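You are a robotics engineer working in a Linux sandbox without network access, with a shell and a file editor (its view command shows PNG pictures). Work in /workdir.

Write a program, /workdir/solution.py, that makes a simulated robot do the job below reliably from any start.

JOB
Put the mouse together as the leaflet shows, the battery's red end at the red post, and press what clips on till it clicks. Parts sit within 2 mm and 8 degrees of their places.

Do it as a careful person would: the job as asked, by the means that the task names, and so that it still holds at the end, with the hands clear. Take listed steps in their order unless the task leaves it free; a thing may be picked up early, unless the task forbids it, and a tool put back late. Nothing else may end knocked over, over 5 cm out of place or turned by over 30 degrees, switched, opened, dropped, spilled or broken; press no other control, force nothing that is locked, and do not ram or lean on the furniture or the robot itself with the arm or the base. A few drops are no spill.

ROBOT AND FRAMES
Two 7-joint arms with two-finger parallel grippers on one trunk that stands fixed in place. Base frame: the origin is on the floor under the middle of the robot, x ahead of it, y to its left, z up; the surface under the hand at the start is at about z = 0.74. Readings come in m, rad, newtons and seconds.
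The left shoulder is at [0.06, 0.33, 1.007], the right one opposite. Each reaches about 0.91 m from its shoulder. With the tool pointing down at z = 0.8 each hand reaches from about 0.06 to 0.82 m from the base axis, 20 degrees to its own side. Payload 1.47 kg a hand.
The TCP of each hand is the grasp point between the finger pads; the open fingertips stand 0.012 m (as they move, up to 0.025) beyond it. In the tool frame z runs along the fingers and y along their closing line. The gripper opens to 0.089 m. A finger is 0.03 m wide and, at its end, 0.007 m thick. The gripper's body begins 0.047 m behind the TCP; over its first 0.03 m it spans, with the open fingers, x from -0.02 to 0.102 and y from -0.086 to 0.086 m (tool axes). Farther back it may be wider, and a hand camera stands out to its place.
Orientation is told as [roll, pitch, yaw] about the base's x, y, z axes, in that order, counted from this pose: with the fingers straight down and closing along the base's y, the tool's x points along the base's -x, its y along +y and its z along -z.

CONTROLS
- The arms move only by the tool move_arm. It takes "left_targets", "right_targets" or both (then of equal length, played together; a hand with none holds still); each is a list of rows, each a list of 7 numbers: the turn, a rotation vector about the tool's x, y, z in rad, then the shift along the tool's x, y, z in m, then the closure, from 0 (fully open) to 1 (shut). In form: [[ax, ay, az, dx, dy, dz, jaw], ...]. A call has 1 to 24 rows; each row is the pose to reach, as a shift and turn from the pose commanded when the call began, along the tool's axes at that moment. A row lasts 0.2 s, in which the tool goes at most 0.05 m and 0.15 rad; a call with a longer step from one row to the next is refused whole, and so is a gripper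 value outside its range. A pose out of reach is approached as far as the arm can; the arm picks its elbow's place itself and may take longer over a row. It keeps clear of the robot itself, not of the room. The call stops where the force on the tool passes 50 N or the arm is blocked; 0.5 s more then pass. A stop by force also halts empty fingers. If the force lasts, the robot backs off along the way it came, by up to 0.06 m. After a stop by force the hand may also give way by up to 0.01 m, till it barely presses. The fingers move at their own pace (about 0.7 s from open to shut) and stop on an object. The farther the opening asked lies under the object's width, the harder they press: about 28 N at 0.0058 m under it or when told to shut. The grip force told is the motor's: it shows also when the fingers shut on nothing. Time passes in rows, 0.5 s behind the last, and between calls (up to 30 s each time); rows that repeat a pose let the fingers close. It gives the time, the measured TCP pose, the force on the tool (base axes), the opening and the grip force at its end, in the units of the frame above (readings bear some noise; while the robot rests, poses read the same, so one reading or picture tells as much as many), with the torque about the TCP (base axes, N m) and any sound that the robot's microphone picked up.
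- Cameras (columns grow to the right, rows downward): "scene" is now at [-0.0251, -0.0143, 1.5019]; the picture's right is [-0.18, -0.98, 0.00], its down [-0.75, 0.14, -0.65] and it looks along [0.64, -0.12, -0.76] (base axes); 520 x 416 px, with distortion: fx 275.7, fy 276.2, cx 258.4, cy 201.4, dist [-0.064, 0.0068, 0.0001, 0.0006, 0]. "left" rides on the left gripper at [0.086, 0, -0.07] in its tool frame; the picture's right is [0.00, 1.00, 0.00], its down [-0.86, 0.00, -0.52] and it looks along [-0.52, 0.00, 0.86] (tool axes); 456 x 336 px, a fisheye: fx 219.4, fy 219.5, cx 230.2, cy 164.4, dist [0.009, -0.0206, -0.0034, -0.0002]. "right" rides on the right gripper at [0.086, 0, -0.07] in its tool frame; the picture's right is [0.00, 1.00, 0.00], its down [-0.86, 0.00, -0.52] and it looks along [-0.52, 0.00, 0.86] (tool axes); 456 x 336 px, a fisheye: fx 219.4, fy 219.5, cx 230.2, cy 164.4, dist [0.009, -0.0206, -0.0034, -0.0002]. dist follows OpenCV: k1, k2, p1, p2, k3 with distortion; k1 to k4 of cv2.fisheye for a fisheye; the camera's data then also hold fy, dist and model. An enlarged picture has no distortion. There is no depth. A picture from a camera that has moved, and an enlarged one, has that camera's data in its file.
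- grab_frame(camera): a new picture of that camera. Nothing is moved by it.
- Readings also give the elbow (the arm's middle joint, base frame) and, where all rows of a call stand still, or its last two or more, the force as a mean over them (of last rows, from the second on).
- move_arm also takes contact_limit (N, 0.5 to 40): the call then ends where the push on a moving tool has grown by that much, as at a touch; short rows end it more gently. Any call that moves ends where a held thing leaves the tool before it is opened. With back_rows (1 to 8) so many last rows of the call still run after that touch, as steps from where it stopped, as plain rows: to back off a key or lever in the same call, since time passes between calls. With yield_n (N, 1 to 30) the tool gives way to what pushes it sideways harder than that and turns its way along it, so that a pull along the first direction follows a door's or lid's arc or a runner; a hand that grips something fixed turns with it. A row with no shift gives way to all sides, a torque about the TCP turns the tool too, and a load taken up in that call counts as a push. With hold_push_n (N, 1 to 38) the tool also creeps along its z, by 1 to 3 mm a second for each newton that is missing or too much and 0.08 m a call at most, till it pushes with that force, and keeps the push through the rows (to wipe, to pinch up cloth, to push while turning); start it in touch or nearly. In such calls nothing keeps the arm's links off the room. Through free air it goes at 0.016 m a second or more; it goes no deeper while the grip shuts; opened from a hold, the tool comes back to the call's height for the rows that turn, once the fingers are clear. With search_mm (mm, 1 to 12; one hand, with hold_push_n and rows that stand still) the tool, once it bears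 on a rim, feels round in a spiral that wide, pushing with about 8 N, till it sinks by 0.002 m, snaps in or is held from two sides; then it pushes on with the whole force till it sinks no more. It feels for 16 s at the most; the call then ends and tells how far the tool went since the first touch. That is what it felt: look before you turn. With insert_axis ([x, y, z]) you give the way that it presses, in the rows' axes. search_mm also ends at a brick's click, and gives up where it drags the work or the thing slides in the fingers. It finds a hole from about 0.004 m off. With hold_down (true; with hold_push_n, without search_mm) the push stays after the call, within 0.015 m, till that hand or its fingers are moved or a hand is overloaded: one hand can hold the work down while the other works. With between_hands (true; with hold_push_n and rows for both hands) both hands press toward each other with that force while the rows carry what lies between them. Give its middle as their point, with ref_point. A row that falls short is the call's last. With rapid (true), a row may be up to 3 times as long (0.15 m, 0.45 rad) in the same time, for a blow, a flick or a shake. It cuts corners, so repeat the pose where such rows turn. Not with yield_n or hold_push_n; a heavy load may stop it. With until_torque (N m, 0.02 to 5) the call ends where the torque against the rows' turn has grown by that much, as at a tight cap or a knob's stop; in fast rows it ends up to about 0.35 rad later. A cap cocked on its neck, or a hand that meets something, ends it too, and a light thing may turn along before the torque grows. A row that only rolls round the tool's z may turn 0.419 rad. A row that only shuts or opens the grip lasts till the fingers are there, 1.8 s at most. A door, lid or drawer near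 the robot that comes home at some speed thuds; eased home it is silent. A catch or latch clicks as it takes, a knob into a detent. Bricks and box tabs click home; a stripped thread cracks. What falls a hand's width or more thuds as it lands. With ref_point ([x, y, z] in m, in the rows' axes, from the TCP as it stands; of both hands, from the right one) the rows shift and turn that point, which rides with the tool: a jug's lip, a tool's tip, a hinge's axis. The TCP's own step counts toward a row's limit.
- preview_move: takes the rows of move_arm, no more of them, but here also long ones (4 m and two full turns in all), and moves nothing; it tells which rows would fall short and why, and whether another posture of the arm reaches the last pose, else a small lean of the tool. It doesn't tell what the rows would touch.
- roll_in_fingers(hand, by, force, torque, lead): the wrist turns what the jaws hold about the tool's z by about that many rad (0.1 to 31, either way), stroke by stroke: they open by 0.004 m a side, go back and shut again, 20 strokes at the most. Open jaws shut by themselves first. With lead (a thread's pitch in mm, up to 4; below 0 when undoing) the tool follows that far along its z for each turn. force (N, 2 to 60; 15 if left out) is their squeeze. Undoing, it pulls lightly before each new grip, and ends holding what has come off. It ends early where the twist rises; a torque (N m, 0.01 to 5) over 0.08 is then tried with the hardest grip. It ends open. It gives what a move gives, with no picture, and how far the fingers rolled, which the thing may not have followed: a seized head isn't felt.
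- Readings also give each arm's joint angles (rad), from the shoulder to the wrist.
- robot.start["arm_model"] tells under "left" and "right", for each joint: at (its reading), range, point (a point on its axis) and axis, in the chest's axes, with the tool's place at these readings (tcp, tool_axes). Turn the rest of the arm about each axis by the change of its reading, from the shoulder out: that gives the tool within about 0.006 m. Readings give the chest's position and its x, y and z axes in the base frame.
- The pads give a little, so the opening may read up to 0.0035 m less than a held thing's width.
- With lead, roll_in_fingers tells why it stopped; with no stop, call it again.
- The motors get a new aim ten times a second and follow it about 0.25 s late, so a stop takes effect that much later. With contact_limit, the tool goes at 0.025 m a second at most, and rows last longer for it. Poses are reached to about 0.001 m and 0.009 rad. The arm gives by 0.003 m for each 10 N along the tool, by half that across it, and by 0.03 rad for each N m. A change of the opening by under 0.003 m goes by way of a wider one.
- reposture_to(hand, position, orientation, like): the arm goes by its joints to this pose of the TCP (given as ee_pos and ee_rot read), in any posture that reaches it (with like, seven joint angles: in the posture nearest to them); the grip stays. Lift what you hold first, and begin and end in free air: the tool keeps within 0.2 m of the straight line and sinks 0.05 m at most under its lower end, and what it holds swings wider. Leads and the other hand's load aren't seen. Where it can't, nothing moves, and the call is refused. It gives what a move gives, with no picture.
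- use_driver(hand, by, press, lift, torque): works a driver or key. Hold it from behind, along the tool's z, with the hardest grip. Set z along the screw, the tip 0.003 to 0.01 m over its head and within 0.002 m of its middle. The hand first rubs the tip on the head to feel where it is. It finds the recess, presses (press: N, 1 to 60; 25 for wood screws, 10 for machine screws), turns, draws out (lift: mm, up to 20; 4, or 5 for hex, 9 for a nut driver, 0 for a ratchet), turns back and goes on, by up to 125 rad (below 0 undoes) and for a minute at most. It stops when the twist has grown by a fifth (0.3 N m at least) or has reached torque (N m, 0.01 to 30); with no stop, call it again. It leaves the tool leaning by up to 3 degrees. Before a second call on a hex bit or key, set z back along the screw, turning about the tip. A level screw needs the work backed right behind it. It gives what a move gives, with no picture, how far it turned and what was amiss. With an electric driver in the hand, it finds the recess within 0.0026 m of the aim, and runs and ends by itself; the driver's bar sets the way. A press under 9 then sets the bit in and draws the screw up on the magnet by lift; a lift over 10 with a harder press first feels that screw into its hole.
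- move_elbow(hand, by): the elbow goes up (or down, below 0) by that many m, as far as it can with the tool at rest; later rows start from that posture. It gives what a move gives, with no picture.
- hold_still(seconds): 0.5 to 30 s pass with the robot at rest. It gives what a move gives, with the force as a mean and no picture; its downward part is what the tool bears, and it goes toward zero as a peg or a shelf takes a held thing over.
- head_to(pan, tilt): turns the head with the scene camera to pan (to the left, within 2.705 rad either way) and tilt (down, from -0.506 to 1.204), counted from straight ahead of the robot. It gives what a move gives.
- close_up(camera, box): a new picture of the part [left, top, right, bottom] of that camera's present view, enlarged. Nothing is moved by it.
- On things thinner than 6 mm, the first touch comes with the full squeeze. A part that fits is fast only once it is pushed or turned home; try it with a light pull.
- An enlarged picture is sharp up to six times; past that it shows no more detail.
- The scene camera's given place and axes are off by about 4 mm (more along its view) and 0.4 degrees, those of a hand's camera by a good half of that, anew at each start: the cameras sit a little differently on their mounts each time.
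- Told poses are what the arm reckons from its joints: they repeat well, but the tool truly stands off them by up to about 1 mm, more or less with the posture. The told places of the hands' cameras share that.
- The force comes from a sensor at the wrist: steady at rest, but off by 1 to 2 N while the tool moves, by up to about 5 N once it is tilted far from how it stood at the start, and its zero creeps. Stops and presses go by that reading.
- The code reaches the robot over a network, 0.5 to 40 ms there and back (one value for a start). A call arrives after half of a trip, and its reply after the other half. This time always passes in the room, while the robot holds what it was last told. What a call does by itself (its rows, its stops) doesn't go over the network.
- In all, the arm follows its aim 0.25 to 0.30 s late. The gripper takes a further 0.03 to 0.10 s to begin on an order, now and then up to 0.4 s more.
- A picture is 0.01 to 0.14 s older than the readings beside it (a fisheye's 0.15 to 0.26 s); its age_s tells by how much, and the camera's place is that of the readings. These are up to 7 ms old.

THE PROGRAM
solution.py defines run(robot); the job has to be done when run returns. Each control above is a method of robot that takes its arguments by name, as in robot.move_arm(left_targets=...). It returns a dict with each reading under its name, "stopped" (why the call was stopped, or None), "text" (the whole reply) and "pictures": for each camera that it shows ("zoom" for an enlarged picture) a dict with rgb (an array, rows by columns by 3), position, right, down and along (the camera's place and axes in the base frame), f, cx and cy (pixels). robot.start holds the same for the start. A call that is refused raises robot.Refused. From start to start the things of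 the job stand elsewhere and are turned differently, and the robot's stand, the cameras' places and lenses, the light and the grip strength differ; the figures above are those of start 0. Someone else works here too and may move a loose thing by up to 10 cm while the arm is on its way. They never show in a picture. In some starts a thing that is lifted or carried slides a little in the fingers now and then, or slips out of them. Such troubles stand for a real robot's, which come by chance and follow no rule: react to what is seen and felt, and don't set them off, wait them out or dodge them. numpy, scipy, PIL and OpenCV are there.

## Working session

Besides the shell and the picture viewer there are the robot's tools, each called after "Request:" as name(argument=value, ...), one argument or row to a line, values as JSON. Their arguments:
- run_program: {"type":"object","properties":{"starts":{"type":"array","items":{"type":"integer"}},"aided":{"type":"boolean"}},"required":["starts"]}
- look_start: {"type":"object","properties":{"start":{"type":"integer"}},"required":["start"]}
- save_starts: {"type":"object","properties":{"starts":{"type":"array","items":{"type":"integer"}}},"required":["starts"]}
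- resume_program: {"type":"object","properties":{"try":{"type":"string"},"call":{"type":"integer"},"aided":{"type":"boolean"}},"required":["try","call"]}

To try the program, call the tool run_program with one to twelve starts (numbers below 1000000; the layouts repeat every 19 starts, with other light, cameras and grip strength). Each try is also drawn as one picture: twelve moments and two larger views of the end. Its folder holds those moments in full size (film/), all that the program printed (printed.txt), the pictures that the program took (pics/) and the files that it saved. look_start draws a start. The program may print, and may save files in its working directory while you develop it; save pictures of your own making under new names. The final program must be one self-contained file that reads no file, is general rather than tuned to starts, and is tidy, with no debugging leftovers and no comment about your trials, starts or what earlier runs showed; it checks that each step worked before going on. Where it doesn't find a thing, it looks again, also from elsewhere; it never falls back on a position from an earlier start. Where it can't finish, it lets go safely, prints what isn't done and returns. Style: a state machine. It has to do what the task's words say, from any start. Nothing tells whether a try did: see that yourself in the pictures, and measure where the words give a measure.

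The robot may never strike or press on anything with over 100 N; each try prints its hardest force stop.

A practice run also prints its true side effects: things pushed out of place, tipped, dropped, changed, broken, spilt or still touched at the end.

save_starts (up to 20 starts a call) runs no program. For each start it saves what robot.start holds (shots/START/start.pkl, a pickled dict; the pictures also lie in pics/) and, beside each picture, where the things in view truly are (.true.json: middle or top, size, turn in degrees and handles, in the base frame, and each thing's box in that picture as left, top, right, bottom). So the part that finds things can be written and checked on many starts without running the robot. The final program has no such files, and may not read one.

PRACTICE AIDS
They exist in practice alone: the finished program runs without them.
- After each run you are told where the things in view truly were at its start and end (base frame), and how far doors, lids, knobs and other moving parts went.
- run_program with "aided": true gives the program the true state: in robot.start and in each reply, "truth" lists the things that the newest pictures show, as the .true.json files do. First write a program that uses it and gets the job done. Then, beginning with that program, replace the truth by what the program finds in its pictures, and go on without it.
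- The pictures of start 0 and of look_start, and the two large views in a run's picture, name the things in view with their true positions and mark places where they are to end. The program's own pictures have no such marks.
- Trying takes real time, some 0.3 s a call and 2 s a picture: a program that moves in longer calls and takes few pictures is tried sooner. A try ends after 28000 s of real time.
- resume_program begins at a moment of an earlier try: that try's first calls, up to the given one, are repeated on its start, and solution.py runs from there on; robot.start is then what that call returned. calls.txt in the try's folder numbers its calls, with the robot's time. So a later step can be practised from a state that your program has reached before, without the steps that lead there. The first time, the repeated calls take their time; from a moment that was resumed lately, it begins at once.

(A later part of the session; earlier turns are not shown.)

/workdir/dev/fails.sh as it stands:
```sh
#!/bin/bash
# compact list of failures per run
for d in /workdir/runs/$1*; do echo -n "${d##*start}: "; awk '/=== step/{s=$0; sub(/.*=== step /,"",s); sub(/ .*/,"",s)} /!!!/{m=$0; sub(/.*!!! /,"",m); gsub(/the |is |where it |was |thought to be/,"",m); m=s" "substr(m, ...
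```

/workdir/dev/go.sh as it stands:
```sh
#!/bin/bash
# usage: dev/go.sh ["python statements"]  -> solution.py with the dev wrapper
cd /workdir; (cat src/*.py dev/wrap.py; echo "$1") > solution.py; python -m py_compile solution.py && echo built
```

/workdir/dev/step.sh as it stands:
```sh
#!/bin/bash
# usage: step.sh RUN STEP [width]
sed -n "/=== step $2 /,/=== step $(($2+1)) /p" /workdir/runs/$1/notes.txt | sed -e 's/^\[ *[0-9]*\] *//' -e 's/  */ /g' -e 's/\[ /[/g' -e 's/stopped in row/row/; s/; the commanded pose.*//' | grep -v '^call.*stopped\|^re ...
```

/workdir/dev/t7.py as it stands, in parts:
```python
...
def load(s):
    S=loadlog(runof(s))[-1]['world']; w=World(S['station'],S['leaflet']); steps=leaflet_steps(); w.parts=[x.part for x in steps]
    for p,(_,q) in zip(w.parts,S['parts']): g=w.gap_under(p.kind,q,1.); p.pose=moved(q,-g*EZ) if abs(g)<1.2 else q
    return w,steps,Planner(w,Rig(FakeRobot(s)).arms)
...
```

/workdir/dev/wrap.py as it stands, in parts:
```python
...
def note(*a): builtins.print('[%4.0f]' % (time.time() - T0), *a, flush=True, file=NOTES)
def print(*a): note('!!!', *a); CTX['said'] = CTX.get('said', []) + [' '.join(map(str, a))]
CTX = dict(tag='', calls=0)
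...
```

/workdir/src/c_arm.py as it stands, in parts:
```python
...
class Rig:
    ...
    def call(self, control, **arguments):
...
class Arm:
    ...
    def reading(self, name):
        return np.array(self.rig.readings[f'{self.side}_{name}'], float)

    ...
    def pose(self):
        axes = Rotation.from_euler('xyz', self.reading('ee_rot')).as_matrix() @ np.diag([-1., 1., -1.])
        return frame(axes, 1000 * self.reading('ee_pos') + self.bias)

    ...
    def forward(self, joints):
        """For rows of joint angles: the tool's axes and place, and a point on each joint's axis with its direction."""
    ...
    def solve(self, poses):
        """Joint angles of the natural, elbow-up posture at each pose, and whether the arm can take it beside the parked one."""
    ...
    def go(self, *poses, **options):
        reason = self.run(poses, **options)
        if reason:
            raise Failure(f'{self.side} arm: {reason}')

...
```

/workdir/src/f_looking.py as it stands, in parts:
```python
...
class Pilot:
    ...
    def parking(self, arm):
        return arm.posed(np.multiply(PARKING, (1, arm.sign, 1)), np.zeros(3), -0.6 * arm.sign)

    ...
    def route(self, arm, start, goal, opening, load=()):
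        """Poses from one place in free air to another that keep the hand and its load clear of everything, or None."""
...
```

Request:
run_program(
  starts=[38,39,41,29,33,35,37,51],
  aided=true,
)

```text
start 38: the program ran to its end; ended at 1192 s after 617 calls; force stops 0; side effects: none; picture: runs/035_start38/film.png
truly, at the start (base frame, m): blue receiver middle [0.618, 0.169, 0.759], turned -79.0 degrees; brass weight middle [0.683, 0.186, 0.759], turned 17.0 degrees; yellow lens middle [0.464, -0.149, 0.747], turned -3.0 degrees; mouse circuit board middle [0.572, 0.032, 0.767], turned -90.0 degrees; mouse battery middle [0.735, 0.197, 0.758], turned -128.0 degrees; white speed button middle [0.677, -0.262, 0.763], turned 165.0 degrees; pink button cover middle [0.553, -0.232, 0.761], turned 109.0 degrees; grey button cover middle [0.583, -0.065, 0.761], turned 161.0 degrees; pink palm shell middle [0.565, -0.339, 0.768], turned -156.0 degrees; green project board middle [0.637, -0.098, 0.753], turned -90.0 degrees; blue t-shirt middle [0.569, 0.364, 0.773], its own corners (two of the hem, then the upper outer ends) [[0.689, 0.327, 0.746], [0.576, 0.426, 0.746], [0.557, 0.4, 0.745], [0.613, 0.289, 0.745]], the middle of its top edge [0.505, 0.388, 0.749], 20% lying open; black mouse base middle [0.667, -0.098, 0.761], turned -90.0 degrees; cream basket middle [0.582, 0.37, 0.77], turned -90.0 degrees
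truly, at the end (base frame, m): yellow lens middle [0.667, -0.115, 0.762], turned 90.0 degrees; mouse circuit board middle [0.667, -0.127, 0.768], turned -89.0 degrees; grey scroll wheel middle [0.667, -0.137, 0.773], turned -90.0 degrees; mouse battery middle [0.667, -0.077, 0.762], turned -90.0 degrees; white speed button middle [0.667, -0.115, 0.774], turned -90.0 degrees; pink button cover middle [0.685, -0.131, 0.771], turned -91.0 degrees; grey button cover middle [0.649, -0.131, 0.771], turned -90.0 degrees; pink palm shell middle [0.667, -0.072, 0.772], turned -90.0 degrees; blue t-shirt middle [0.569, 0.364, 0.773], its own corners (two of the hem, then the upper outer ends) [[0.689, 0.327, 0.746], [0.576, 0.426, 0.746], [0.557, 0.4, 0.745], [0.613, 0.289, 0.745]], the middle of its top edge [0.505, 0.388, 0.749], 20% lying open; cream basket middle [0.582, 0.37, 0.77], turned -90.0 degrees; green t-shirt middle [0.57, -0.572, 0.773], its own corners (two of the hem, then the upper outer ends) [[0.689, -0.609, 0.746], [0.577, -0.51, 0.746], [0.557, -0.536, 0.745], [0.613, -0.647, 0.745]], the middle of its top edge [0.505, -0.548, 0.749], 20% lying open; yellow basket middle [0.582, -0.566, 0.77], turned -90.0 degrees
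3 The mouse is put together.

start 39: the program ran to its end; ended at 1220 s after 621 calls; force stops 0; side effects: none; picture: runs/035_start39/film.png
truly, at the start (base frame, m): brass weight middle [0.801, 0.142, 0.748], turned 38.0 degrees; brass weight middle [0.812, -0.054, 0.748], turned -7.0 degrees; yellow lens middle [0.464, -0.215, 0.747], turned 52.0 degrees; mouse circuit board middle [0.572, 0.032, 0.767], turned -90.0 degrees; mouse battery middle [0.703, 0.048, 0.758], turned 94.0 degrees; red microswitch middle [0.503, 0.029, 0.756], turned -70.0 degrees; red microswitch middle [0.61, 0.108, 0.756], turned 159.0 degrees; pink button cover middle [0.546, -0.143, 0.761], turned -23.0 degrees; grey button cover middle [0.481, -0.088, 0.753], turned 86.0 degrees; pink palm shell middle [0.564, -0.214, 0.768], turned 113.0 degrees; green t-shirt middle [0.569, -0.572, 0.773], its own corners (two of the hem, then the upper outer ends) [[0.689, -0.609, 0.746], [0.576, -0.51, 0.746], [0.557, -0.537, 0.745], [0.613, -0.647, 0.745]], the middle of its top edge [0.505, -0.549, 0.749], 20% lying open; yellow basket middle [0.582, -0.566, 0.77], turned -90.0 degrees; green project board middle [0.637, -0.098, 0.753], turned -90.0 degrees; black mouse base middle [0.667, -0.098, 0.761], turned -90.0 degrees; blue t-shirt middle [0.569, 0.364, 0.773], its own corners (two of the hem, then the upper outer ends) [[0.689, 0.327, 0.746], [0.576, 0.426, 0.746], [0.557, 0.399, 0.745], [0.613, 0.289, 0.745]], the middle of its top edge [0.505, 0.387, 0.749], 20% lying open; cream basket middle [0.582, 0.37, 0.77], turned -90.0 degrees
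truly, at the end (base frame, m): yellow lens middle [0.667, -0.115, 0.762], turned 90.0 degrees; mouse circuit board middle [0.667, -0.127, 0.768], turned -90.0 degrees; grey scroll wheel middle [0.668, -0.137, 0.773], turned -91.0 degrees; mouse battery middle [0.667, -0.077, 0.762], turned -90.0 degrees; red microswitch middle [0.654, -0.131, 0.766], turned -90.0 degrees; white speed button middle [0.667, -0.115, 0.774], turned -91.0 degrees; pink button cover middle [0.686, -0.131, 0.771], turned -90.0 degrees; grey button cover middle [0.649, -0.131, 0.771], turned -90.0 degrees; pink palm shell middle [0.667, -0.072, 0.772], turned -90.0 degrees; blue t-shirt middle [0.569, 0.364, 0.773], its own corners (two of the hem, then the upper outer ends) [[0.689, 0.327, 0.746], [0.576, 0.426, 0.746], [0.557, 0.399, 0.745], [0.613, 0.289, 0.745]], the middle of its top edge [0.505, 0.387, 0.749], 20% lying open; cream basket middle [0.582, 0.37, 0.77], turned -90.0 degrees; green t-shirt middle [0.569, -0.572, 0.773], its own corners (two of the hem, then the upper outer ends) [[0.689, -0.609, 0.746], [0.576, -0.51, 0.746], [0.557, -0.537, 0.745], [0.613, -0.647, 0.745]], the middle of its top edge [0.505, -0.549, 0.749], 20% lying open; yellow basket middle [0.582, -0.566, 0.77], turned -90.0 degrees
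4 The mouse is put together.

start 41: the program ran to its end; ended at 1420 s after 672 calls; force stops 0; side effects: none; picture: runs/035_start41/film.png
truly, at the start (base frame, m): brass weight middle [0.562, 0.175, 0.759], turned -164.0 degrees; yellow lens middle [0.762, 0.179, 0.758], turned -158.0 degrees; mouse circuit board middle [0.572, 0.132, 0.767], turned -90.0 degrees; mouse battery middle [0.664, 0.104, 0.758], turned 147.0 degrees; red microswitch middle [0.472, -0.003, 0.745], turned -72.0 degrees; white speed button middle [0.471, 0.133, 0.747], turned -91.0 degrees; pink button cover middle [0.553, -0.078, 0.761], turned 43.0 degrees; grey button cover middle [0.773, 0.078, 0.76], turned -37.0 degrees; pink palm shell middle [0.76, -0.249, 0.768], turned -8.0 degrees; green t-shirt middle [0.57, -0.472, 0.773], its own corners (two of the hem, then the upper outer ends) [[0.689, -0.509, 0.746], [0.577, -0.41, 0.746], [0.557, -0.436, 0.745], [0.613, -0.547, 0.745]], the middle of its top edge [0.505, -0.448, 0.749], 20% lying open; green project board middle [0.637, 0.002, 0.753], turned -90.0 degrees; black mouse base middle [0.667, 0.002, 0.761], turned -90.0 degrees; yellow basket middle [0.582, -0.466, 0.77], turned -90.0 degrees; blue t-shirt middle [0.569, 0.464, 0.773], its own corners (two of the hem, then the upper outer ends) [[0.689, 0.427, 0.746], [0.576, 0.526, 0.746], [0.557, 0.5, 0.745], [0.613, 0.389, 0.745]], the middle of its top edge [0.505, 0.488, 0.749], 20% lying open; cream basket middle [0.582, 0.47, 0.77], turned -90.0 degrees
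truly, at the end (base frame, m): mouse circuit board middle [0.667, -0.027, 0.768], turned -90.0 degrees; grey scroll wheel middle [0.667, -0.037, 0.773], turned -90.0 degrees; mouse battery middle [0.667, 0.023, 0.762], turned -91.0 degrees; red microswitch middle [0.654, -0.031, 0.766], turned 90.0 degrees; white speed button middle [0.667, -0.015, 0.774], turned 90.0 degrees; pink button cover middle [0.685, -0.031, 0.771], turned -90.0 degrees; grey button cover middle [0.648, -0.031, 0.771], turned -90.0 degrees; pink palm shell middle [0.667, 0.028, 0.772], turned -90.0 degrees; green t-shirt middle [0.57, -0.472, 0.773], its own corners (two of the hem, then the upper outer ends) [[0.689, -0.509, 0.746], [0.577, -0.41, 0.746], [0.557, -0.436, 0.745], [0.613, -0.547, 0.745]], the middle of its top edge [0.505, -0.448, 0.749], 20% lying open; blue t-shirt middle [0.569, 0.464, 0.773], its own corners (two of the hem, then the upper outer ends) [[0.689, 0.427, 0.746], [0.576, 0.526, 0.746], [0.557, 0.5, 0.745], [0.613, 0.389, 0.745]], the middle of its top edge [0.505, 0.488, 0.749], 20% lying open; yellow basket middle [0.582, -0.466, 0.77], turned -90.0 degrees; cream basket middle [0.582, 0.47, 0.77], turned -90.0 degrees
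5 The mouse is put together.

start 29: the program ran to its end; ended at 1255 s after 620 calls; force stops 0; side effects: pressed on wallx- with the arm or base; picture: runs/035_start29/film.png
truly, at the start (base frame, m): mouse circuit board middle [0.572, 0.132, 0.767], turned -90.0 degrees; mouse battery middle [0.794, 0.15, 0.747], turned 89.0 degrees; red microswitch middle [0.5, -0.105, 0.756], turned -155.0 degrees; white speed button middle [0.53, 0.132, 0.763], turned -76.0 degrees; pink button cover middle [0.577, -0.058, 0.761], turned -107.0 degrees; grey button cover middle [0.604, -0.279, 0.761], turned -109.0 degrees; pink palm shell middle [0.715, -0.255, 0.768], turned -69.0 degrees; blue t-shirt middle [0.569, 0.464, 0.773], its own corners (two of the hem, then the upper outer ends) [[0.689, 0.427, 0.746], [0.576, 0.526, 0.746], [0.557, 0.5, 0.745], [0.613, 0.389, 0.745]], the middle of its top edge [0.505, 0.488, 0.749], 20% lying open; cream basket middle [0.582, 0.47, 0.77], turned -90.0 degrees
truly, at the end (base frame, m): brass weight middle [0.65, 0.007, 0.763], turned 166.0 degrees; mouse circuit board middle [0.667, -0.027, 0.768], turned -90.0 degrees; grey scroll wheel middle [0.667, -0.037, 0.773], turned -90.0 degrees; mouse battery middle [0.667, 0.024, 0.762], turned -90.0 degrees; red microswitch middle [0.68, -0.031, 0.766], turned 89.0 degrees; red microswitch middle [0.654, -0.031, 0.766], turned -90.0 degrees; white speed button middle [0.667, -0.015, 0.774], turned -90.0 degrees; pink button cover middle [0.686, -0.031, 0.771], turned -89.0 degrees; grey button cover middle [0.648, -0.031, 0.771], turned -91.0 degrees; pink palm shell middle [0.667, 0.028, 0.772], turned -90.0 degrees; green t-shirt middle [0.57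, -0.472, 0.773], its own corners (two of the hem, then the upper outer ends) [[0.689, -0.509, 0.746], [0.577, -0.41, 0.746], [0.557, -0.436, 0.745], [0.613, -0.547, 0.745]], the middle of its top edge [0.505, -0.448, 0.749], 20% lying open; blue t-shirt middle [0.569, 0.464, 0.773], its own corners (two of the hem, then the upper outer ends) [[0.689, 0.427, 0.746], [0.576, 0.526, 0.746], [0.557, 0.5, 0.745], [0.613, 0.389, 0.745]], the middle of its top edge [0.505, 0.488, 0.749], 20% lying open; yellow basket middle [0.582, -0.466, 0.77], turned -90.0 degrees; cream basket middle [0.582, 0.47, 0.77], turned -90.0 degrees
4 The mouse is put together.

start 33: the program ran to its end; ended at 1270 s after 646 calls; force stops 0; side effects: none; picture: runs/035_start33/film.png
truly, at the start (base frame, m): brass weight middle [0.476, 0.172, 0.748], turned 139.0 degrees; yellow lens middle [0.752, 0.301, 0.758], turned -176.0 degrees; mouse circuit board middle [0.572, 0.132, 0.767], turned -90.0 degrees; grey scroll wheel middle [0.732, -0.123, 0.764], turned -90.0 degrees; mouse battery middle [0.803, 0.161, 0.747], turned 107.0 degrees; red microswitch middle [0.506, 0.091, 0.756], turned -68.0 degrees; white speed button middle [0.678, -0.158, 0.763], turned 25.0 degrees; pink button cover middle [0.478, -0.11, 0.756], turned -170.0 degrees; grey button cover middle [0.774, -0.252, 0.76], turned 36.0 degrees; pink palm shell middle [0.481, -0.01, 0.766], turned -2.0 degrees; green project board middle [0.637, 0.002, 0.753], turned -90.0 degrees; black mouse base middle [0.667, 0.002, 0.761], turned -90.0 degrees; blue t-shirt middle [0.569, 0.464, 0.773], its own corners (two of the hem, then the upper outer ends) [[0.689, 0.427, 0.746], [0.576, 0.526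, 0.746], [0.557, 0.5, 0.745], [0.613, 0.389, 0.745]], the middle of its top edge [0.505, 0.488, 0.749], 20% lying open; cream basket middle [0.582, 0.47, 0.77], turned -90.0 degrees
truly, at the end (base frame, m): mouse circuit board middle [0.667, -0.027, 0.768], turned -90.0 degrees; grey scroll wheel middle [0.667, -0.037, 0.773], turned -91.0 degrees; mouse battery middle [0.667, 0.024, 0.762], turned -89.0 degrees; red microswitch middle [0.654, -0.031, 0.766], turned -89.0 degrees; white speed button middle [0.667, -0.015, 0.774], turned 90.0 degrees; pink button cover middle [0.686, -0.031, 0.771], turned -89.0 degrees; grey button cover middle [0.648, -0.031, 0.771], turned -92.0 degrees; pink palm shell middle [0.667, 0.028, 0.772], turned -90.0 degrees; green t-shirt middle [0.57, -0.472, 0.773], its own corners (two of the hem, then the upper outer ends) [[0.689, -0.509, 0.746], [0.577, -0.41, 0.746], [0.557, -0.436, 0.745], [0.613, -0.547, 0.745]], the middle of its top edge [0.505, -0.448, 0.749], 20% lying open; blue t-shirt middle [0.569, 0.464, 0.773], its own corners (two of the hem, then the upper outer ends) [[0.689, 0.427, 0.746], [0.576, 0.526, 0.746], [0.557, 0.5, 0.745], [0.613, 0.389, 0.745]], the middle of its top edge [0.505, 0.488, 0.749], 20% lying open; yellow basket middle [0.582, -0.466, 0.77], turned -90.0 degrees; cream basket middle [0.582, 0.47, 0.77], turned -90.0 degrees
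4 The mouse is put together.

start 35: the program ran to its end; ended at 1351 s after 673 calls; force stops 0; side effects: none; picture: runs/035_start35/film.png
truly, at the start (base frame, m): brass weight middle [0.523, 0.167, 0.759], turned -138.0 degrees; mouse circuit board middle [0.572, 0.082, 0.767], turned -90.0 degrees; mouse battery middle [0.703, 0.225, 0.758], turned 14.0 degrees; white speed button middle [0.478, 0.093, 0.746], turned 102.0 degrees; pink button cover middle [0.548, 0.006, 0.761], turned 99.0 degrees; grey button cover middle [0.807, -0.002, 0.75], turned -64.0 degrees; pink palm shell middle [0.705, -0.292, 0.768], turned 91.0 degrees; green t-shirt middle [0.57, -0.522, 0.773], its own corners (two of the hem, then the upper outer ends) [[0.689, -0.559, 0.746], [0.577, -0.46, 0.746], [0.557, -0.486, 0.745], [0.613, -0.597, 0.745]], the middle of its top edge [0.505, -0.498, 0.749], 20% lying open
truly, at the end (base frame, m): mouse circuit board middle [0.667, -0.077, 0.768], turned -89.0 degrees; grey scroll wheel middle [0.667, -0.086, 0.773], turned -89.0 degrees; mouse battery middle [0.667, -0.026, 0.762], turned -90.0 degrees; red microswitch middle [0.655, -0.081, 0.766], turned -90.0 degrees; white speed button middle [0.667, -0.065, 0.774], turned -90.0 degrees; pink button cover middle [0.685, -0.08, 0.771], turned -90.0 degrees; grey button cover middle [0.649, -0.081, 0.771], turned -89.0 degrees; pink palm shell middle [0.667, -0.022, 0.772], turned -90.0 degrees; blue t-shirt middle [0.569, 0.414, 0.773], its own corners (two of the hem, then the upper outer ends) [[0.689, 0.377, 0.746], [0.576, 0.476, 0.746], [0.557, 0.45, 0.745], [0.613, 0.339, 0.745]], the middle of its top edge [0.505, 0.438, 0.749], 20%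 lying open; cream basket middle [0.582, 0.42, 0.77], turned -90.0 degrees; green t-shirt middle [0.57, -0.522, 0.773], its own corners (two of the hem, then the upper outer ends) [[0.689, -0.559, 0.746], [0.577, -0.46, 0.746], [0.557, -0.486, 0.745], [0.613, -0.597, 0.745]], the middle of its top edge [0.505, -0.498, 0.749], 20% lying open; yellow basket middle [0.582, -0.516, 0.77], turned -90.0 degrees
3 The mouse is put together.

start 37: the program ran to its end; ended at 1184 s after 602 calls; force stops 0; side effects: none; picture: runs/035_start37/film.png
truly, at the start (base frame, m): blue receiver middle [0.562, -0.094, 0.759], turned -86.0 degrees; brass weight middle [0.659, -0.133, 0.759], turned 107.0 degrees; yellow lens middle [0.67, -0.205, 0.758], turned -33.0 degrees; mouse circuit board middle [0.572, 0.082, 0.767], turned -90.0 degrees; grey scroll wheel middle [0.732, -0.173, 0.764], turned -90.0 degrees; mouse battery middle [0.667, 0.201, 0.758], turned -54.0 degrees; white speed button middle [0.803, 0.036, 0.747], turned 92.0 degrees; pink button cover middle [0.695, 0.047, 0.761], turned -46.0 degrees; grey button cover middle [0.546, -0.254, 0.761], turned 129.0 degrees; pink palm shell middle [0.491, -0.151, 0.764], turned -68.0 degrees; green project board middle [0.637, -0.048, 0.753], turned -90.0 degrees; black mouse base middle [0.667, -0.048, 0.761], turned -90.0 degrees; blue t-shirt middle [0.569, 0.414, 0.773], its own corners (two of the hem, then the upper outer ends) [[0.689, 0.377, 0.746], [0.576, 0.476, 0.746], [0.557, 0.45, 0.745], [0.613, 0.339, 0.745]], the middle of its top edge [0.505, 0.438, 0.749], 20% lying open; cream basket middle [0.582, 0.42, 0.77], turned -90.0 degrees
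truly, at the end (base frame, m): blue receiver middle [0.681, -0.018, 0.763], turned -90.0 degrees; brass weight middle [0.684, -0.042, 0.763], turned 100.0 degrees; yellow lens middle [0.667, -0.064, 0.762], turned 90.0 degrees; mouse circuit board middle [0.668, -0.076, 0.768], turned -89.0 degrees; grey scroll wheel middle [0.668, -0.086, 0.773], turned -89.0 degrees; mouse battery middle [0.667, -0.026, 0.762], turned -89.0 degrees; red microswitch middle [0.655, -0.08, 0.766], turned -91.0 degrees; white speed button middle [0.667, -0.064, 0.774], turned 91.0 degrees; pink button cover middle [0.686, -0.08, 0.771], turned -90.0 degrees; grey button cover middle [0.649, -0.08, 0.771], turned -90.0 degrees; pink palm shell middle [0.667, -0.021, 0.772], turned -90.0 degrees; blue t-shirt middle [0.569, 0.414, 0.773], its own corners (two of the hem, then the upper outer ends) [[0.689, 0.377, 0.746], [0.576, 0.476, 0.746], [0.557, 0.45, 0.745], [0.613, 0.339, 0.745]], the middle of its top edge [0.505, 0.438, 0.749], 20% lying open; green t-shirt middle [0.57, -0.522, 0.773], its own corners (two of the hem, then the upper outer ends) [[0.689, -0.559, 0.746], [0.577, -0.46, 0.746], [0.557, -0.486, 0.745], [0.613, -0.597, 0.745]], the middle of its top edge [0.505, -0.498, 0.749], 20% lying open; cream basket middle [0.582, 0.42, 0.77], turned -90.0 degrees; yellow basket middle [0.582, -0.516, 0.77], turned -90.0 degrees
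1 The mouse is put together.

start 51: the program ran to its end; ended at 1466 s after 694 calls; force stops 0; side effects: none; picture: runs/035_start51/film.png
truly, at the start (base frame, m): blue receiver middle [0.697, 0.072, 0.759], turned 57.0 degrees; brass weight middle [0.467, 0.223, 0.746], turned -91.0 degrees; brass weight middle [0.748, 0.017, 0.759], turned 165.0 degrees; yellow lens middle [0.606, -0.127, 0.758], turned 118.0 degrees; mouse circuit board middle [0.572, 0.082, 0.767], turned -90.0 degrees; grey scroll wheel middle [0.732, -0.173, 0.764], turned -90.0 degrees; mouse battery middle [0.811, 0.222, 0.747], turned -29.0 degrees; red microswitch middle [0.51, 0.194, 0.756], turned -124.0 degrees; white speed button middle [0.703, -0.189, 0.763], turned -69.0 degrees; pink button cover middle [0.536, -0.314, 0.761], turned -95.0 degrees; grey button cover middle [0.773, -0.043, 0.757], turned -178.0 degrees; pink palm shell middle [0.524, -0.067, 0.768], turned -16.0 degrees; green t-shirt middle [0.569, -0.522, 0.773], its own corners (two of the hem, then the upper outer ends) [[0.689, -0.559, 0.746], [0.576, -0.46, 0.746], [0.557, -0.487, 0.745], [0.613, -0.597, 0.745]], the middle of its top edge [0.505, -0.499, 0.749], 20% lying open; yellow basket middle [0.582, -0.516, 0.77], turned -90.0 degrees; black mouse base middle [0.667, -0.048, 0.761], turned -90.0 degrees; green project board middle [0.637, -0.048, 0.753], turned -90.0 degrees
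truly, at the end (base frame, m): brass weight middle [0.65, -0.043, 0.763], turned 66.0 degrees; mouse circuit board middle [0.667, -0.077, 0.768], turned -90.0 degrees; grey scroll wheel middle [0.667, -0.087, 0.773], turned -90.0 degrees; mouse battery middle [0.667, -0.026, 0.762], turned -91.0 degrees; red microswitch middle [0.654, -0.081, 0.766], turned -90.0 degrees; white speed button middle [0.667, -0.065, 0.774], turned 90.0 degrees; pink button cover middle [0.685, -0.081, 0.771], turned -91.0 degrees; grey button cover middle [0.649, -0.081, 0.771], turned -90.0 degrees; pink palm shell middle [0.668, -0.022, 0.772], turned -90.0 degrees; blue t-shirt middle [0.569, 0.414, 0.773], its own corners (two of the hem, then the upper outer ends) [[0.689, 0.377, 0.746], [0.576, 0.476, 0.746], [0.557, 0.449, 0.745], [0.613, 0.339, 0.745]], the middle of its top edge [0.505, 0.437, 0.749], 20% lying open; green t-shirt middle [0.569, -0.522, 0.773], its own corners (two of the hem, then the upper outer ends) [[0.689, -0.559, 0.746], [0.576, -0.46, 0.746], [0.557, -0.487, 0.745], [0.613, -0.597, 0.745]], the middle of its top edge [0.505, -0.499, 0.749], 20% lying open; cream basket middle [0.582, 0.42, 0.77], turned -90.0 degrees; yellow basket middle [0.582, -0.516, 0.77], turned -90.0 degrees
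4 The mouse is put together.
```

```bash
cd /workdir; dev/fails.sh 035 60; ls runs/035_start29; grep -n "stopped:" runs/035_start29/notes.txt | cut -c1-200 | head; grep -c contorted runs/035*/notes.txt; grep -n "contorted\|=== step" runs/035_start29/notes.txt | cut -c1-70 | paste -sd' ' | sed 's/  */ /g'
```

```text
29: [11 locate: right arm: stopped in row 4 (right hand): arm blocke]x2 [11 locate: right arm: stopped in row 3 (right hand): arm blocke] 
33: [6 take: microswitch not seen] [6 locate: microswitch not ] [6 place: left arm: arm fell short] 
35: [6 place: left arm: arm fell short] [11 take: right arm: stopped in row 2 (right hand): held thing l] 
37: 
38: [3 carry: left arm: stopped in row 11 (left hand): held thing l] [3 locate: weight not ] 
39: [8 carry: right arm: stopped in row 8 (right hand): held thing ] [8 locate: scroll wheel not ] [11 carry: right arm: stopped in row 14 (right hand): held thing] 
41: [11 locate: right arm: stopped in row 3 (right hand): arm blocke]x2 [11 locate: right arm: stopped in row 4 (right hand): arm blocke] [11 locate: right arm: stopped in row 2 (right hand): arm blocke] 
51: [10 take: right arm: stopped in row 2 (right hand): held thing l] [10 carry: left arm: stopped in row 2 (left hand): held thing le] [11 carry: right arm: stopped in row 19 (right hand): held thing] 
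calls.txt
film
film.png
log.pkl
notes.txt
pics
printed.txt
snaps.pkl
solution.py
215:[ 936]    call 534 stopped: stopped in row 4 (right hand): the arm was blocked; the commanded pose is now the measured one
218:[ 938]    call 536 stopped: stopped in row 3 (right hand): the arm was blocked (forearm on something outside); the commanded pose is now the measured one
221:[ 941]    call 538 stopped: stopped in row 4 (right hand): the arm was blocked (forearm on something outside); the commanded pose is now the measured one
runs/035_start29/notes.txt:10
runs/035_start33/notes.txt:4
runs/035_start35/notes.txt:3
runs/035_start37/notes.txt:1
runs/035_start38/notes.txt:1
runs/035_start39/notes.txt:5
runs/035_start41/notes.txt:10
runs/035_start51/notes.txt:9
3:[ 103] === step 0 receiver call 50 14:[ 155] === step 1 battery call 80 29:[ 247] contorted 0.76 parks 39:[ 278] === step 2 weight call 146 51:[ 325] === step 3 weight call 177 52:[ 325] contorted 0.83 parks 65:[ 375] === step 4 lens call 211 80:[ 418] === step 5 circuit board call 246 96:[ 471] === step 6 microswitch call 282 113:[ 507] === step 7 microswitch call 311 131:[ 553] === step 8 scroll wheel call 347 132:[ 553] contorted 0.72 parks 148:[ 601] === step 9 speed button call 383 166:[ 646] === step 10 pink cover call 416 196:[ 776] === step 11 grey cover call 484 202:[ 849] contorted 1.22 loaded 210:[ 916] contorted 0.96 loaded 214:[ 932] contorted 0.73 parks 217:[ 937] contorted 1.16 parks 220:[ 939] contorted 1.13 parks 223:[ 942] contorted 1.10 parks 226:[ 958] contorted 0.88 parks 246:[1018] === step 12 palm shell call 588 265:[1070] === step 13 call 619
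```

View /workdir/runs/035_start29/film.png

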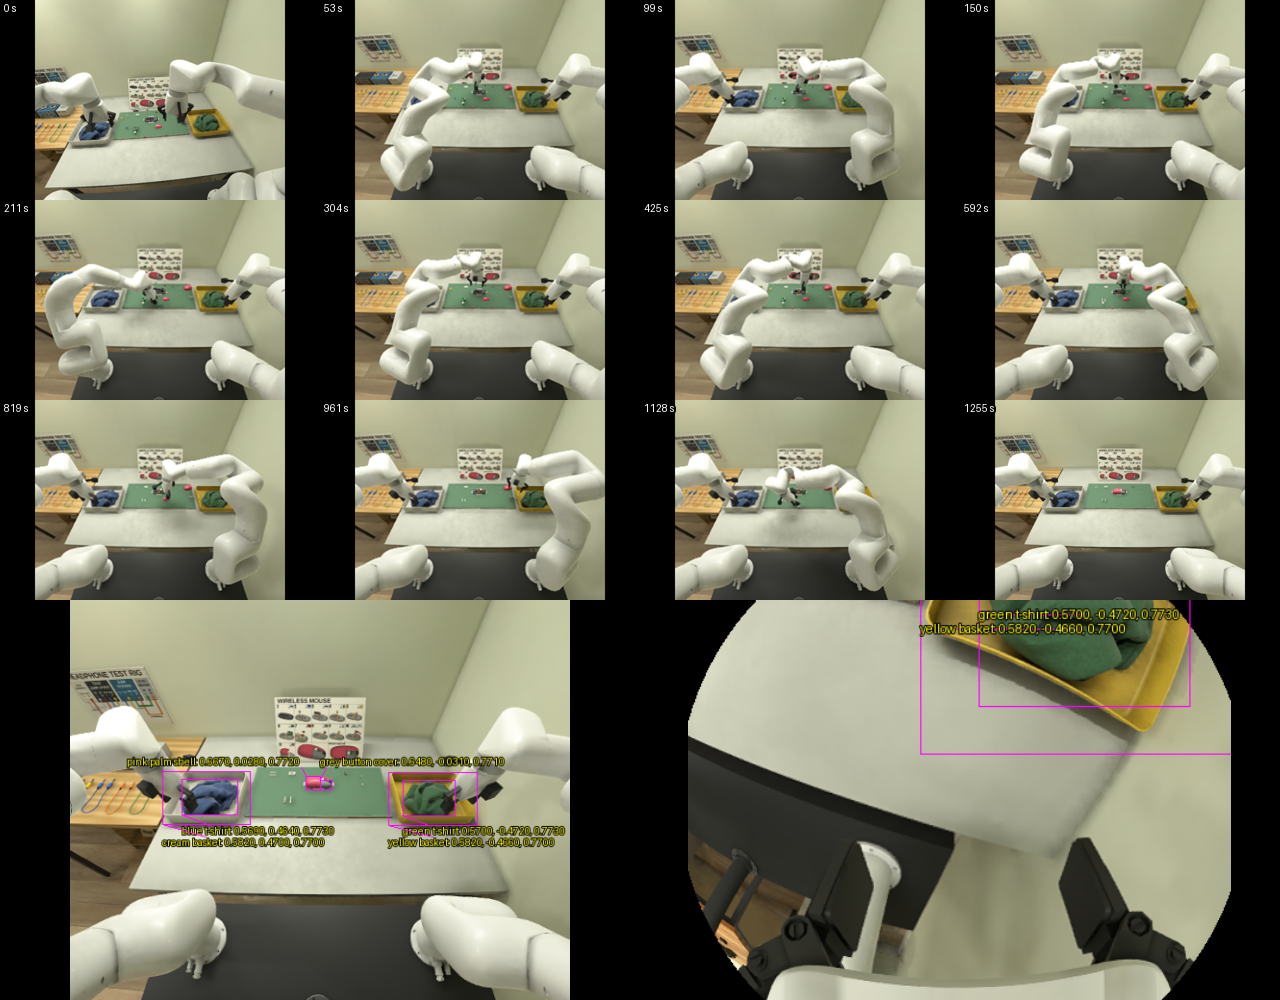

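```bash
cd /workdir; dev/step.sh 035_start29 11 130 | grep -v "^free\|^touch\|^sight" | head -24; python - <<'E'
import pickle
D=pickle.load(open('/workdir/runs/035_start29/snaps.pkl','rb'))
print([(k,v['state']) for k,v in D.items() if k!='start' and 480<k<560])
E
dev/step.sh 035_start33 6 130 | tail -14;  dev/step.sh 035_start35 6 130 | head -12
```

```text
=== step 11 grey cover call 484
located grey cover {2: 1.5} [247.46 -64.88 -12.68] e[-81.1 -4. -18.5] gap 0.00
plan r>mat[-0.1 1. -0.2] c39.3 w57.7 lean 60/60 gaps [1.4, 3.0] lift 0
contorted 1.22 loaded
located grey cover {2: 2.2} [33.95 -138.03 -12.55] e[-81.1 -4. 152.7] gap 0.00
plan r>rim[-0.1 0.4 -0.9] c20.5 w50.5 lean 71/17 gaps [3.0, 1.4] lift 0
contorted 0.96 loaded
contorted 0.73 parks
!!! locate: right arm: row 4 (right hand): the arm was blocked
contorted 1.16 parks
!!! locate: right arm: row 3 (right hand): the arm was blocked (forearm on something outside)
contorted 1.13 parks
!!! locate: right arm: row 4 (right hand): the arm was blocked (forearm on something outside)
contorted 1.10 parks
located grey cover {2: 1.7} [-10.15 -183.73 -11.96] e[-23.3 -7.6 90.2] gap 0.00
plan r>SEAT c10.1 w53.2 lean 34/10 gaps [3.0, 1.0] lift 6
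contorted 0.88 parks
inspected {2: 2.0} [-0.42 -0.16 1.37] [0.03 -0.15 -1.31]
call 579 heard 'snap'
inspected {2: 2.1} [-0.47 -0.23 0.29] [-0.18 -0.22 -1.43]
=== step 12 palm shell call 588
[(484, 'locate'), (508, 'locate'), (532, 'locate'), (534, 'recover'), (535, 'locate'), (536, 'recover'), (537, 'locate'), (538, 'recover'), (539, 'locate')]
sight 6 carry circuit board score 7.6 shift [0. 0.25 0.05] turn [-0. 0. 0.14] open 12.7
!!! place: left arm: the arm fell short
free 334 miss [0.05 -0. 0.31] F [1. 0.2 1.4] 3.0 floor 3.8
located microswitch {2: 7.0} [-62.14 46.51 0. ] e[0. 0. -126.9] gap 0.00
plan r>SEAT c7.7 w12.7 lean 20/20 gaps [3.0, 1.4] lift 0
sight 6 take microswitch score 6.5 shift [-0.07 -0.13 0.05] turn [0.04 0.04 -0.29] open 18.5
free 349 miss [-0.12 -0.36 0.06] F [-0.9 -0.4 -0.5] 4.0 floor 5.1
sight 6 carry microswitch score 5.6 shift [-0.1 0.19 -0.21] turn [0.31 0.99 -0.04] open 12.7
sight 6 carry circuit board score 5.3 shift [-0.21 0.31 0.04] turn [0. 0. 0.15] open 12.7
free 357 miss [-0.19 0.38 1.2 ] F [-0.2 -1.1 1.6] 4.0 floor 16.0 finger 1.8 circuit board [25.6 14.7 13.6] box1
call 358 heard 'snap'
free 358 miss [-0.09 0.28 2.3 ] F [0. -1.7 3.1] 5.0 floor 14.9 finger 0.7 circuit board [25.6 14.7 13.6] box1
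inspected {2: 5.3} [-0.04 0.42 0.6 ] [-0.17 -0.33 -0.26]
=== step 7 microswitch call 369
=== step 6 microswitch call 287
located microswitch {2: 6.7} [-171. 63.81 0. ] e[-0. 0. 157.4] gap 0.00
plan l>SEAT c7.3 w12.7 lean 10/10 gaps [3.0, 1.4] lift 0
sight 6 take microswitch score 6.5 shift [-0. 0.04 0.04] turn [0.04 -0.02 -0.42] open 19.1
free 300 miss [0.59 0.18 -0.26] F [0.2 0.4 -0.2] 4.0 floor 4.4
sight 6 carry microswitch score 5.1 shift [0.01 -0.06 -0.09] turn [0.02 3.05 -0.17] open 12.8
sight 6 carry circuit board score 3.8 shift [0.53 0.09 0.02] turn [-0. 0. 0.13] open 12.8
!!! place: left arm: the arm fell short
free 316 miss [0.63 0.22 0.77] F [0.3 0.2 -0.1] 3.0 floor 5.2
located microswitch {2: 6.9} [-170.52 63.68 0. ] e[-0. 0. -22.7] gap 0.00
plan l>SEAT c7.6 w12.7 lean 20/20 gaps [3.0, 1.4] lift 0
sight 6 take microswitch score 6.3 shift [-0.22 -0.07 0.04] turn [0.04 -0.02 -0.22] open 18.9
```

```bash
cd /workdir && cat > dev/e21.py <<'E'
RESUME=('035_start29',532)
def do(m):
    arm = m.rig.arms[1]
    def tell(t):
        nat = arm.solve(arm.aim)[0]; note('R', t, 'pos', arm.pose[:3, 3], 'aim-pose', arm.aim[:3, 3] - arm.pose[:3, 3], 'j', arm.reading('joint angles'), 'nat', nat[0], 'elbow', 1000 * arm.reading('elbow'), 'nat', arm.forward(nat)[2][0, 3], 't', m.rig.readings['clock'])
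    tell('start')
    for by in (0.01, 0.3, 0.3):
        r = m.rig.call('move_elbow', hand='right', by=by); note('R', r['text'][:150].replace('\n', '|'), r['stopped']); tell('elbow')
    arm.go(arm.aim, rest=2); tell('still')
    poses = m.pilot.route(arm, arm.aim, m.pilot.parking(arm), 88)
    note('R', len(poses))
    for k in range(0, len(poses), 6):
        arm.go(*poses[k:k + 6]); tell('way')
        if arm.contortion > 0.3:
            r = m.rig.call('move_elbow', hand='right', by=0.3); tell('  elbow')
CTX['do'] = do
E
dev/go.sh "$(cat dev/e21.py)"
```

```text
built
```

Request:
resume_program(
  try="035_start29",
  call=532,
  aided=true,
)

```text
start 29: the program ran to its end; ended at 1093 s after 11 calls; force stops 0; side effects: none; picture: runs/036_start29/film.png
truly, at the start (base frame, m): mouse circuit board middle [0.572, 0.132, 0.767], turned -90.0 degrees; mouse battery middle [0.794, 0.15, 0.747], turned 89.0 degrees; red microswitch middle [0.5, -0.105, 0.756], turned -155.0 degrees; white speed button middle [0.53, 0.132, 0.763], turned -76.0 degrees; pink button cover middle [0.577, -0.058, 0.761], turned -107.0 degrees; grey button cover middle [0.604, -0.279, 0.761], turned -109.0 degrees; pink palm shell middle [0.715, -0.255, 0.768], turned -69.0 degrees; blue t-shirt middle [0.569, 0.464, 0.773], its own corners (two of the hem, then the upper outer ends) [[0.689, 0.427, 0.746], [0.576, 0.526, 0.746], [0.557, 0.5, 0.745], [0.613, 0.389, 0.745]], the middle of its top edge [0.505, 0.488, 0.749], 20% lying open; cream basket middle [0.582, 0.47, 0.77], turned -90.0 degrees
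truly, at the end (base frame, m): mouse circuit board middle [0.667, -0.026, 0.768], turned -90.0 degrees; mouse battery middle [0.667, 0.024, 0.762], turned -90.0 degrees; red microswitch middle [0.68, -0.03, 0.766], turned 90.0 degrees; white speed button middle [0.667, -0.014, 0.774], turned -90.0 degrees; pink button cover middle [0.686, -0.03, 0.771], turned -89.0 degrees; grey button cover middle [0.513, 0.002, 0.764], turned 0.0 degrees; pink palm shell middle [0.715, -0.255, 0.768], turned -69.0 degrees; green t-shirt middle [0.57, -0.472, 0.773], its own corners (two of the hem, then the upper outer ends) [[0.689, -0.509, 0.746], [0.577, -0.41, 0.746], [0.557, -0.436, 0.745], [0.613, -0.547, 0.745]], the middle of its top edge [0.505, -0.448, 0.749], 20% lying open; blue t-shirt middle [0.569, 0.464, 0.773], its own corners (two of the hem, then the upper outer ends) [[0.689, 0.427, 0.746], [0.576, 0.526, 0.746], [0.557, 0.5, 0.745], [0.613, 0.389, 0.745]], the middle of its top edge [0.505, 0.488, 0.749], 20% lying open; yellow basket middle [0.582, -0.466, 0.77], turned -90.0 degrees; cream basket middle [0.582, 0.47, 0.77], turned -90.0 degrees
0
```

```bash
cd /workdir; grep "\] R " runs/036*/notes.txt | sed -e 's/  */ /g; s/\[ /[/g' | cut -c8-260; tail -3 runs/036*/notes.txt | cut -c1-200
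```

```text
 start pos [508.59 3.27 817.38] aim-pose [0.25 0.41 0.07] j [1.44 0.74 -0.84 1.75 0.28 0.97 2.07] nat [0.83 0.55 -0.11 1.74 -0.29 0.97 2.44] elbow [128.8 -114.9 1200.9] nat [196.9 -187.76 1230.03] t 1077.1
 clock: 1078.0|left_ee_pos: [0.369, 0.4003, 1.0011]|left_ee_rot: [0.004, 0.003, 2.765]|left_ft_force: [0.6, 0.9, -0.2]|left_torque: [-0.15, 0.09, 0.02] None
 elbow pos [508.69 3.27 817.58] aim-pose [0.15 0.41 -0.13] j [1.37 0.69 -0.76 1.75 0.2 0.96 2.12] nat [0.83 0.55 -0.11 1.74 -0.29 0.97 2.44] elbow [137.9 -125. 1208.1] nat [196.9 -187.76 1230.03] t 1078.0
 clock: 1079.2|left_ee_pos: [0.369, 0.4002, 1.0011]|left_ee_rot: [0.004, 0.003, 2.765]|left_ft_force: [0.4, 0.8, -0.5]|left_torque: [-0.13, 0.06, 0.02] None
 elbow pos [508.69 3.57 817.88] aim-pose [0.15 0.11 -0.43] j [1.1 0.58 -0.43 1.75 -0.08 0.95 2.31] nat [0.83 0.55 -0.11 1.74 -0.29 0.97 2.44] elbow [169.9 -160.1 1225.1] nat [196.9 -187.76 1230.03] t 1079.2
 clock: 1080.2|left_ee_pos: [0.369, 0.4002, 1.0011]|left_ee_rot: [0.004, 0.003, 2.765]|left_ft_force: [0.0, 1.2, -0.3]|left_torque: [-0.19, 0.0, 0.01]| None
 elbow pos [508.59 3.57 818.08] aim-pose [0.25 0.11 -0.63] j [0.85 0.55 -0.13 1.74 -0.27 0.97 2.43] nat [0.83 0.55 -0.11 1.74 -0.29 0.97 2.44] elbow [195.1 -186.1 1229.8] nat [196.9 -187.76 1230.03] t 1080.2
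 still pos [508.69 3.07 817.78] aim-pose [0.07 0.31 -0.16] j [0.85 0.55 -0.14 1.74 -0.27 0.97 2.43] nat [0.83 0.55 -0.11 1.74 -0.29 0.97 2.44] elbow [195.1 -186.1 1229.8] nat [196.78 -187.97 1230.24] t 1081.4
 30
 way pos [480.49 -77.03 853.78] aim-pose [0.52 -0.27 0.31] j [0.71 0.25 -0.09 2.07 -0.28 0.89 1.87] nat [0.71 0.25 -0.09 2.07 -0.28 0.89 1.87] elbow [157. -251.9 1278. ] nat [156.88 -252.18 1277.67] t 1083.5
 way pos [452.69 -158.33 889.68] aim-pose [0.57 0.36 0.89] j [0.6 -0.02 -0.11 2.31 -0.24 0.89 1.26] nat [0.55 -0.02 -0.05 2.3 -0.24 0.89 1.26] elbow [100. -308.9 1301.1] nat [100.88 -308.61 1301.2 ] t 1085.2
 way pos [424.99 -238.93 926.58] aim-pose [0.52 0.28 0.47] j [0.54 -0.28 -0.23 2.45 -0.22 0.96 0.68] nat [0.33 -0.27 -0.02 2.45 -0.16 0.96 0.63] elbow [38.1 -357. 1302.9] nat [33.32 -340.59 1303.35] t 1087.0
 way pos [396.79 -319.23 962.78] aim-pose [0.96 -0.09 0.75] j [0.49 -0.5 -0.38 2.49 -0.27 1.12 0.17] nat [0.08 -0.47 -0.01 2.5 -0.07 1.09 0. ] elbow [-18.1 -393.9 1286.9] nat [-24.22 -336.8 1292.45] t 1088.7
 elbow pos [397.09 -319.33 963.18] aim-pose [0.66 0.01 0.35] j [0.22 -0.47 -0.14 2.5 -0.13 1.09 0.06] nat [0.08 -0.47 -0.01 2.5 -0.07 1.09 0. ] elbow [-23.1 -356.3 1291.9] nat [-24.22 -336.8 1292.45] t 1089.8
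 way pos [368.99 -400.43 999.38] aim-pose [1.01 0.43 0.62] j [0.18 -0.59 -0.33 2.45 -0.19 1.26 -0.41] nat [-0.22 -0.55 -0. 2.45 -0. 1.24 -0.6 ] elbow [-56. -367.9 1279. ] nat [-44.73 -306.3 1284.63] t 1091.6
 elbow pos [369.09 -399.73 999.58] aim-pose [0.91 -0.27 0.42] j [-0.06 -0.56 -0.14 2.45 -0.08 1.24 -0.52] nat [-0.22 -0.55 -0. 2.45 -0. 1.24 -0.6 ] elbow [-51.1 -331. 1283.2] nat [-44.73 -306.3 1284.63] t 1092.7
[ 567] R way pos [ 368.99 -400.43  999.38] aim-pose [1.01 0.43 0.62] j [ 0.18 -0.59 -0.33  2.45 -0.19  1.26 -0.41] nat [-0.22 -0.55 -0.    2.45 -0.    1.24 -0.6 ] elbow [ -56.  -367.9 1279. ] nat [ -4
[ 567] R   elbow pos [ 369.09 -399.73  999.58] aim-pose [ 0.91 -0.27  0.42] j [-0.06 -0.56 -0.14  2.45 -0.08  1.24 -0.52] nat [-0.22 -0.55 -0.    2.45 -0.    1.24 -0.6 ] elbow [ -51.1 -331.  1283.2] n
[ 567] end, cpu 1
```

```bash
cd /workdir && sed -n 300,316p runs/035_start35/calls.txt | paste -sd';'; cat > solution.py <<'E'
def run(robot):
    s = robot.start
    print([ (k, s[k]) for k in s if k.startswith('left_') and 'torque' not in k]); print(s['text'][-300:] if 'short' not in s['text'] else [l for l in s['text'].split('\n') if 'short' in l])
E
```

```text
300 600.6 s move_arm;301 601.8 s move_arm;302 603.0 s move_arm;303 604.1 s move_arm;304 605.3 s move_arm;305 606.6 s move_arm;306 607.6 s move_arm;307 608.6 s move_arm;308 611.8 s move_arm;309 611.8 s close_up;310 611.9 s close_up;311 613.4 s move_arm;312 614.9 s hold_still;313 616.5 s move_arm;314 619.5 s move_arm;315 620.6 s move_arm;316 623.4 s move_arm
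```

Request:
resume_program(
  try="035_start35",
  call=311,
  aided=true,
)

```text
start 35: the program ran to its end; ended at 613 s after 0 calls; force stops 0; side effects: ms switch2 is still touched; picture: runs/037_start35/film.png
truly, at the start (base frame, m): brass weight middle [0.523, 0.167, 0.759], turned -138.0 degrees; mouse circuit board middle [0.572, 0.082, 0.767], turned -90.0 degrees; mouse battery middle [0.703, 0.225, 0.758], turned 14.0 degrees; white speed button middle [0.478, 0.093, 0.746], turned 102.0 degrees; pink button cover middle [0.548, 0.006, 0.761], turned 99.0 degrees; grey button cover middle [0.807, -0.002, 0.75], turned -64.0 degrees; pink palm shell middle [0.705, -0.292, 0.768], turned 91.0 degrees; green t-shirt middle [0.57, -0.522, 0.773], its own corners (two of the hem, then the upper outer ends) [[0.689, -0.559, 0.746], [0.577, -0.46, 0.746], [0.557, -0.486, 0.745], [0.613, -0.597, 0.745]], the middle of its top edge [0.505, -0.498, 0.749], 20% lying open
truly, at the end (base frame, m): mouse circuit board middle [0.667, -0.077, 0.768], turned -90.0 degrees; mouse battery middle [0.667, -0.027, 0.762], turned -90.0 degrees; red microswitch middle [0.473, -0.037, 0.745], turned -40.0 degrees; white speed button middle [0.478, 0.093, 0.746], turned 102.0 degrees; pink button cover middle [0.548, 0.006, 0.761], turned 99.0 degrees; grey button cover middle [0.807, -0.002, 0.75], turned -64.0 degrees; pink palm shell middle [0.705, -0.292, 0.768], turned 91.0 degrees; black mouse base middle [0.667, -0.048, 0.761], turned -90.0 degrees; green project board middle [0.637, -0.048, 0.753], turned -90.0 degrees; mouse leaflet middle [0.925, -0.032, 0.873], turned -91.0 degrees; green t-shirt middle [0.57, -0.522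, 0.773], its own corners (two of the hem, then the upper outer ends) [[0.689, -0.559, 0.746], [0.577, -0.46, 0.746], [0.557, -0.486, 0.745], [0.613, -0.597, 0.745]], the middle of its top edge [0.505, -0.498, 0.749], 20% lying open; yellow basket middle [0.582, -0.516, 0.77], turned -90.0 degrees
[('left_ee_pos', [0.6891, -0.0795, 0.8053]), ('left_ee_rot', [0.0, 0.134, 3.14]), ('left_ft_force', [0.0, -0.4, -0.4]), ('left_opening', 0.0128), ('left_finger_force', 16.5), ('left_joint angles', [0.6, 1.318, -0.002, 0.44, -0.077, 1.274, 0.616]), ('left_elbow', [0.3052, 0.1619, 1.0291])]
['left hand out of reach, approached as far as the arm can: row 4 (row 4: the arm is stretched; short by 0.008 m and 0.017 rad)']
```

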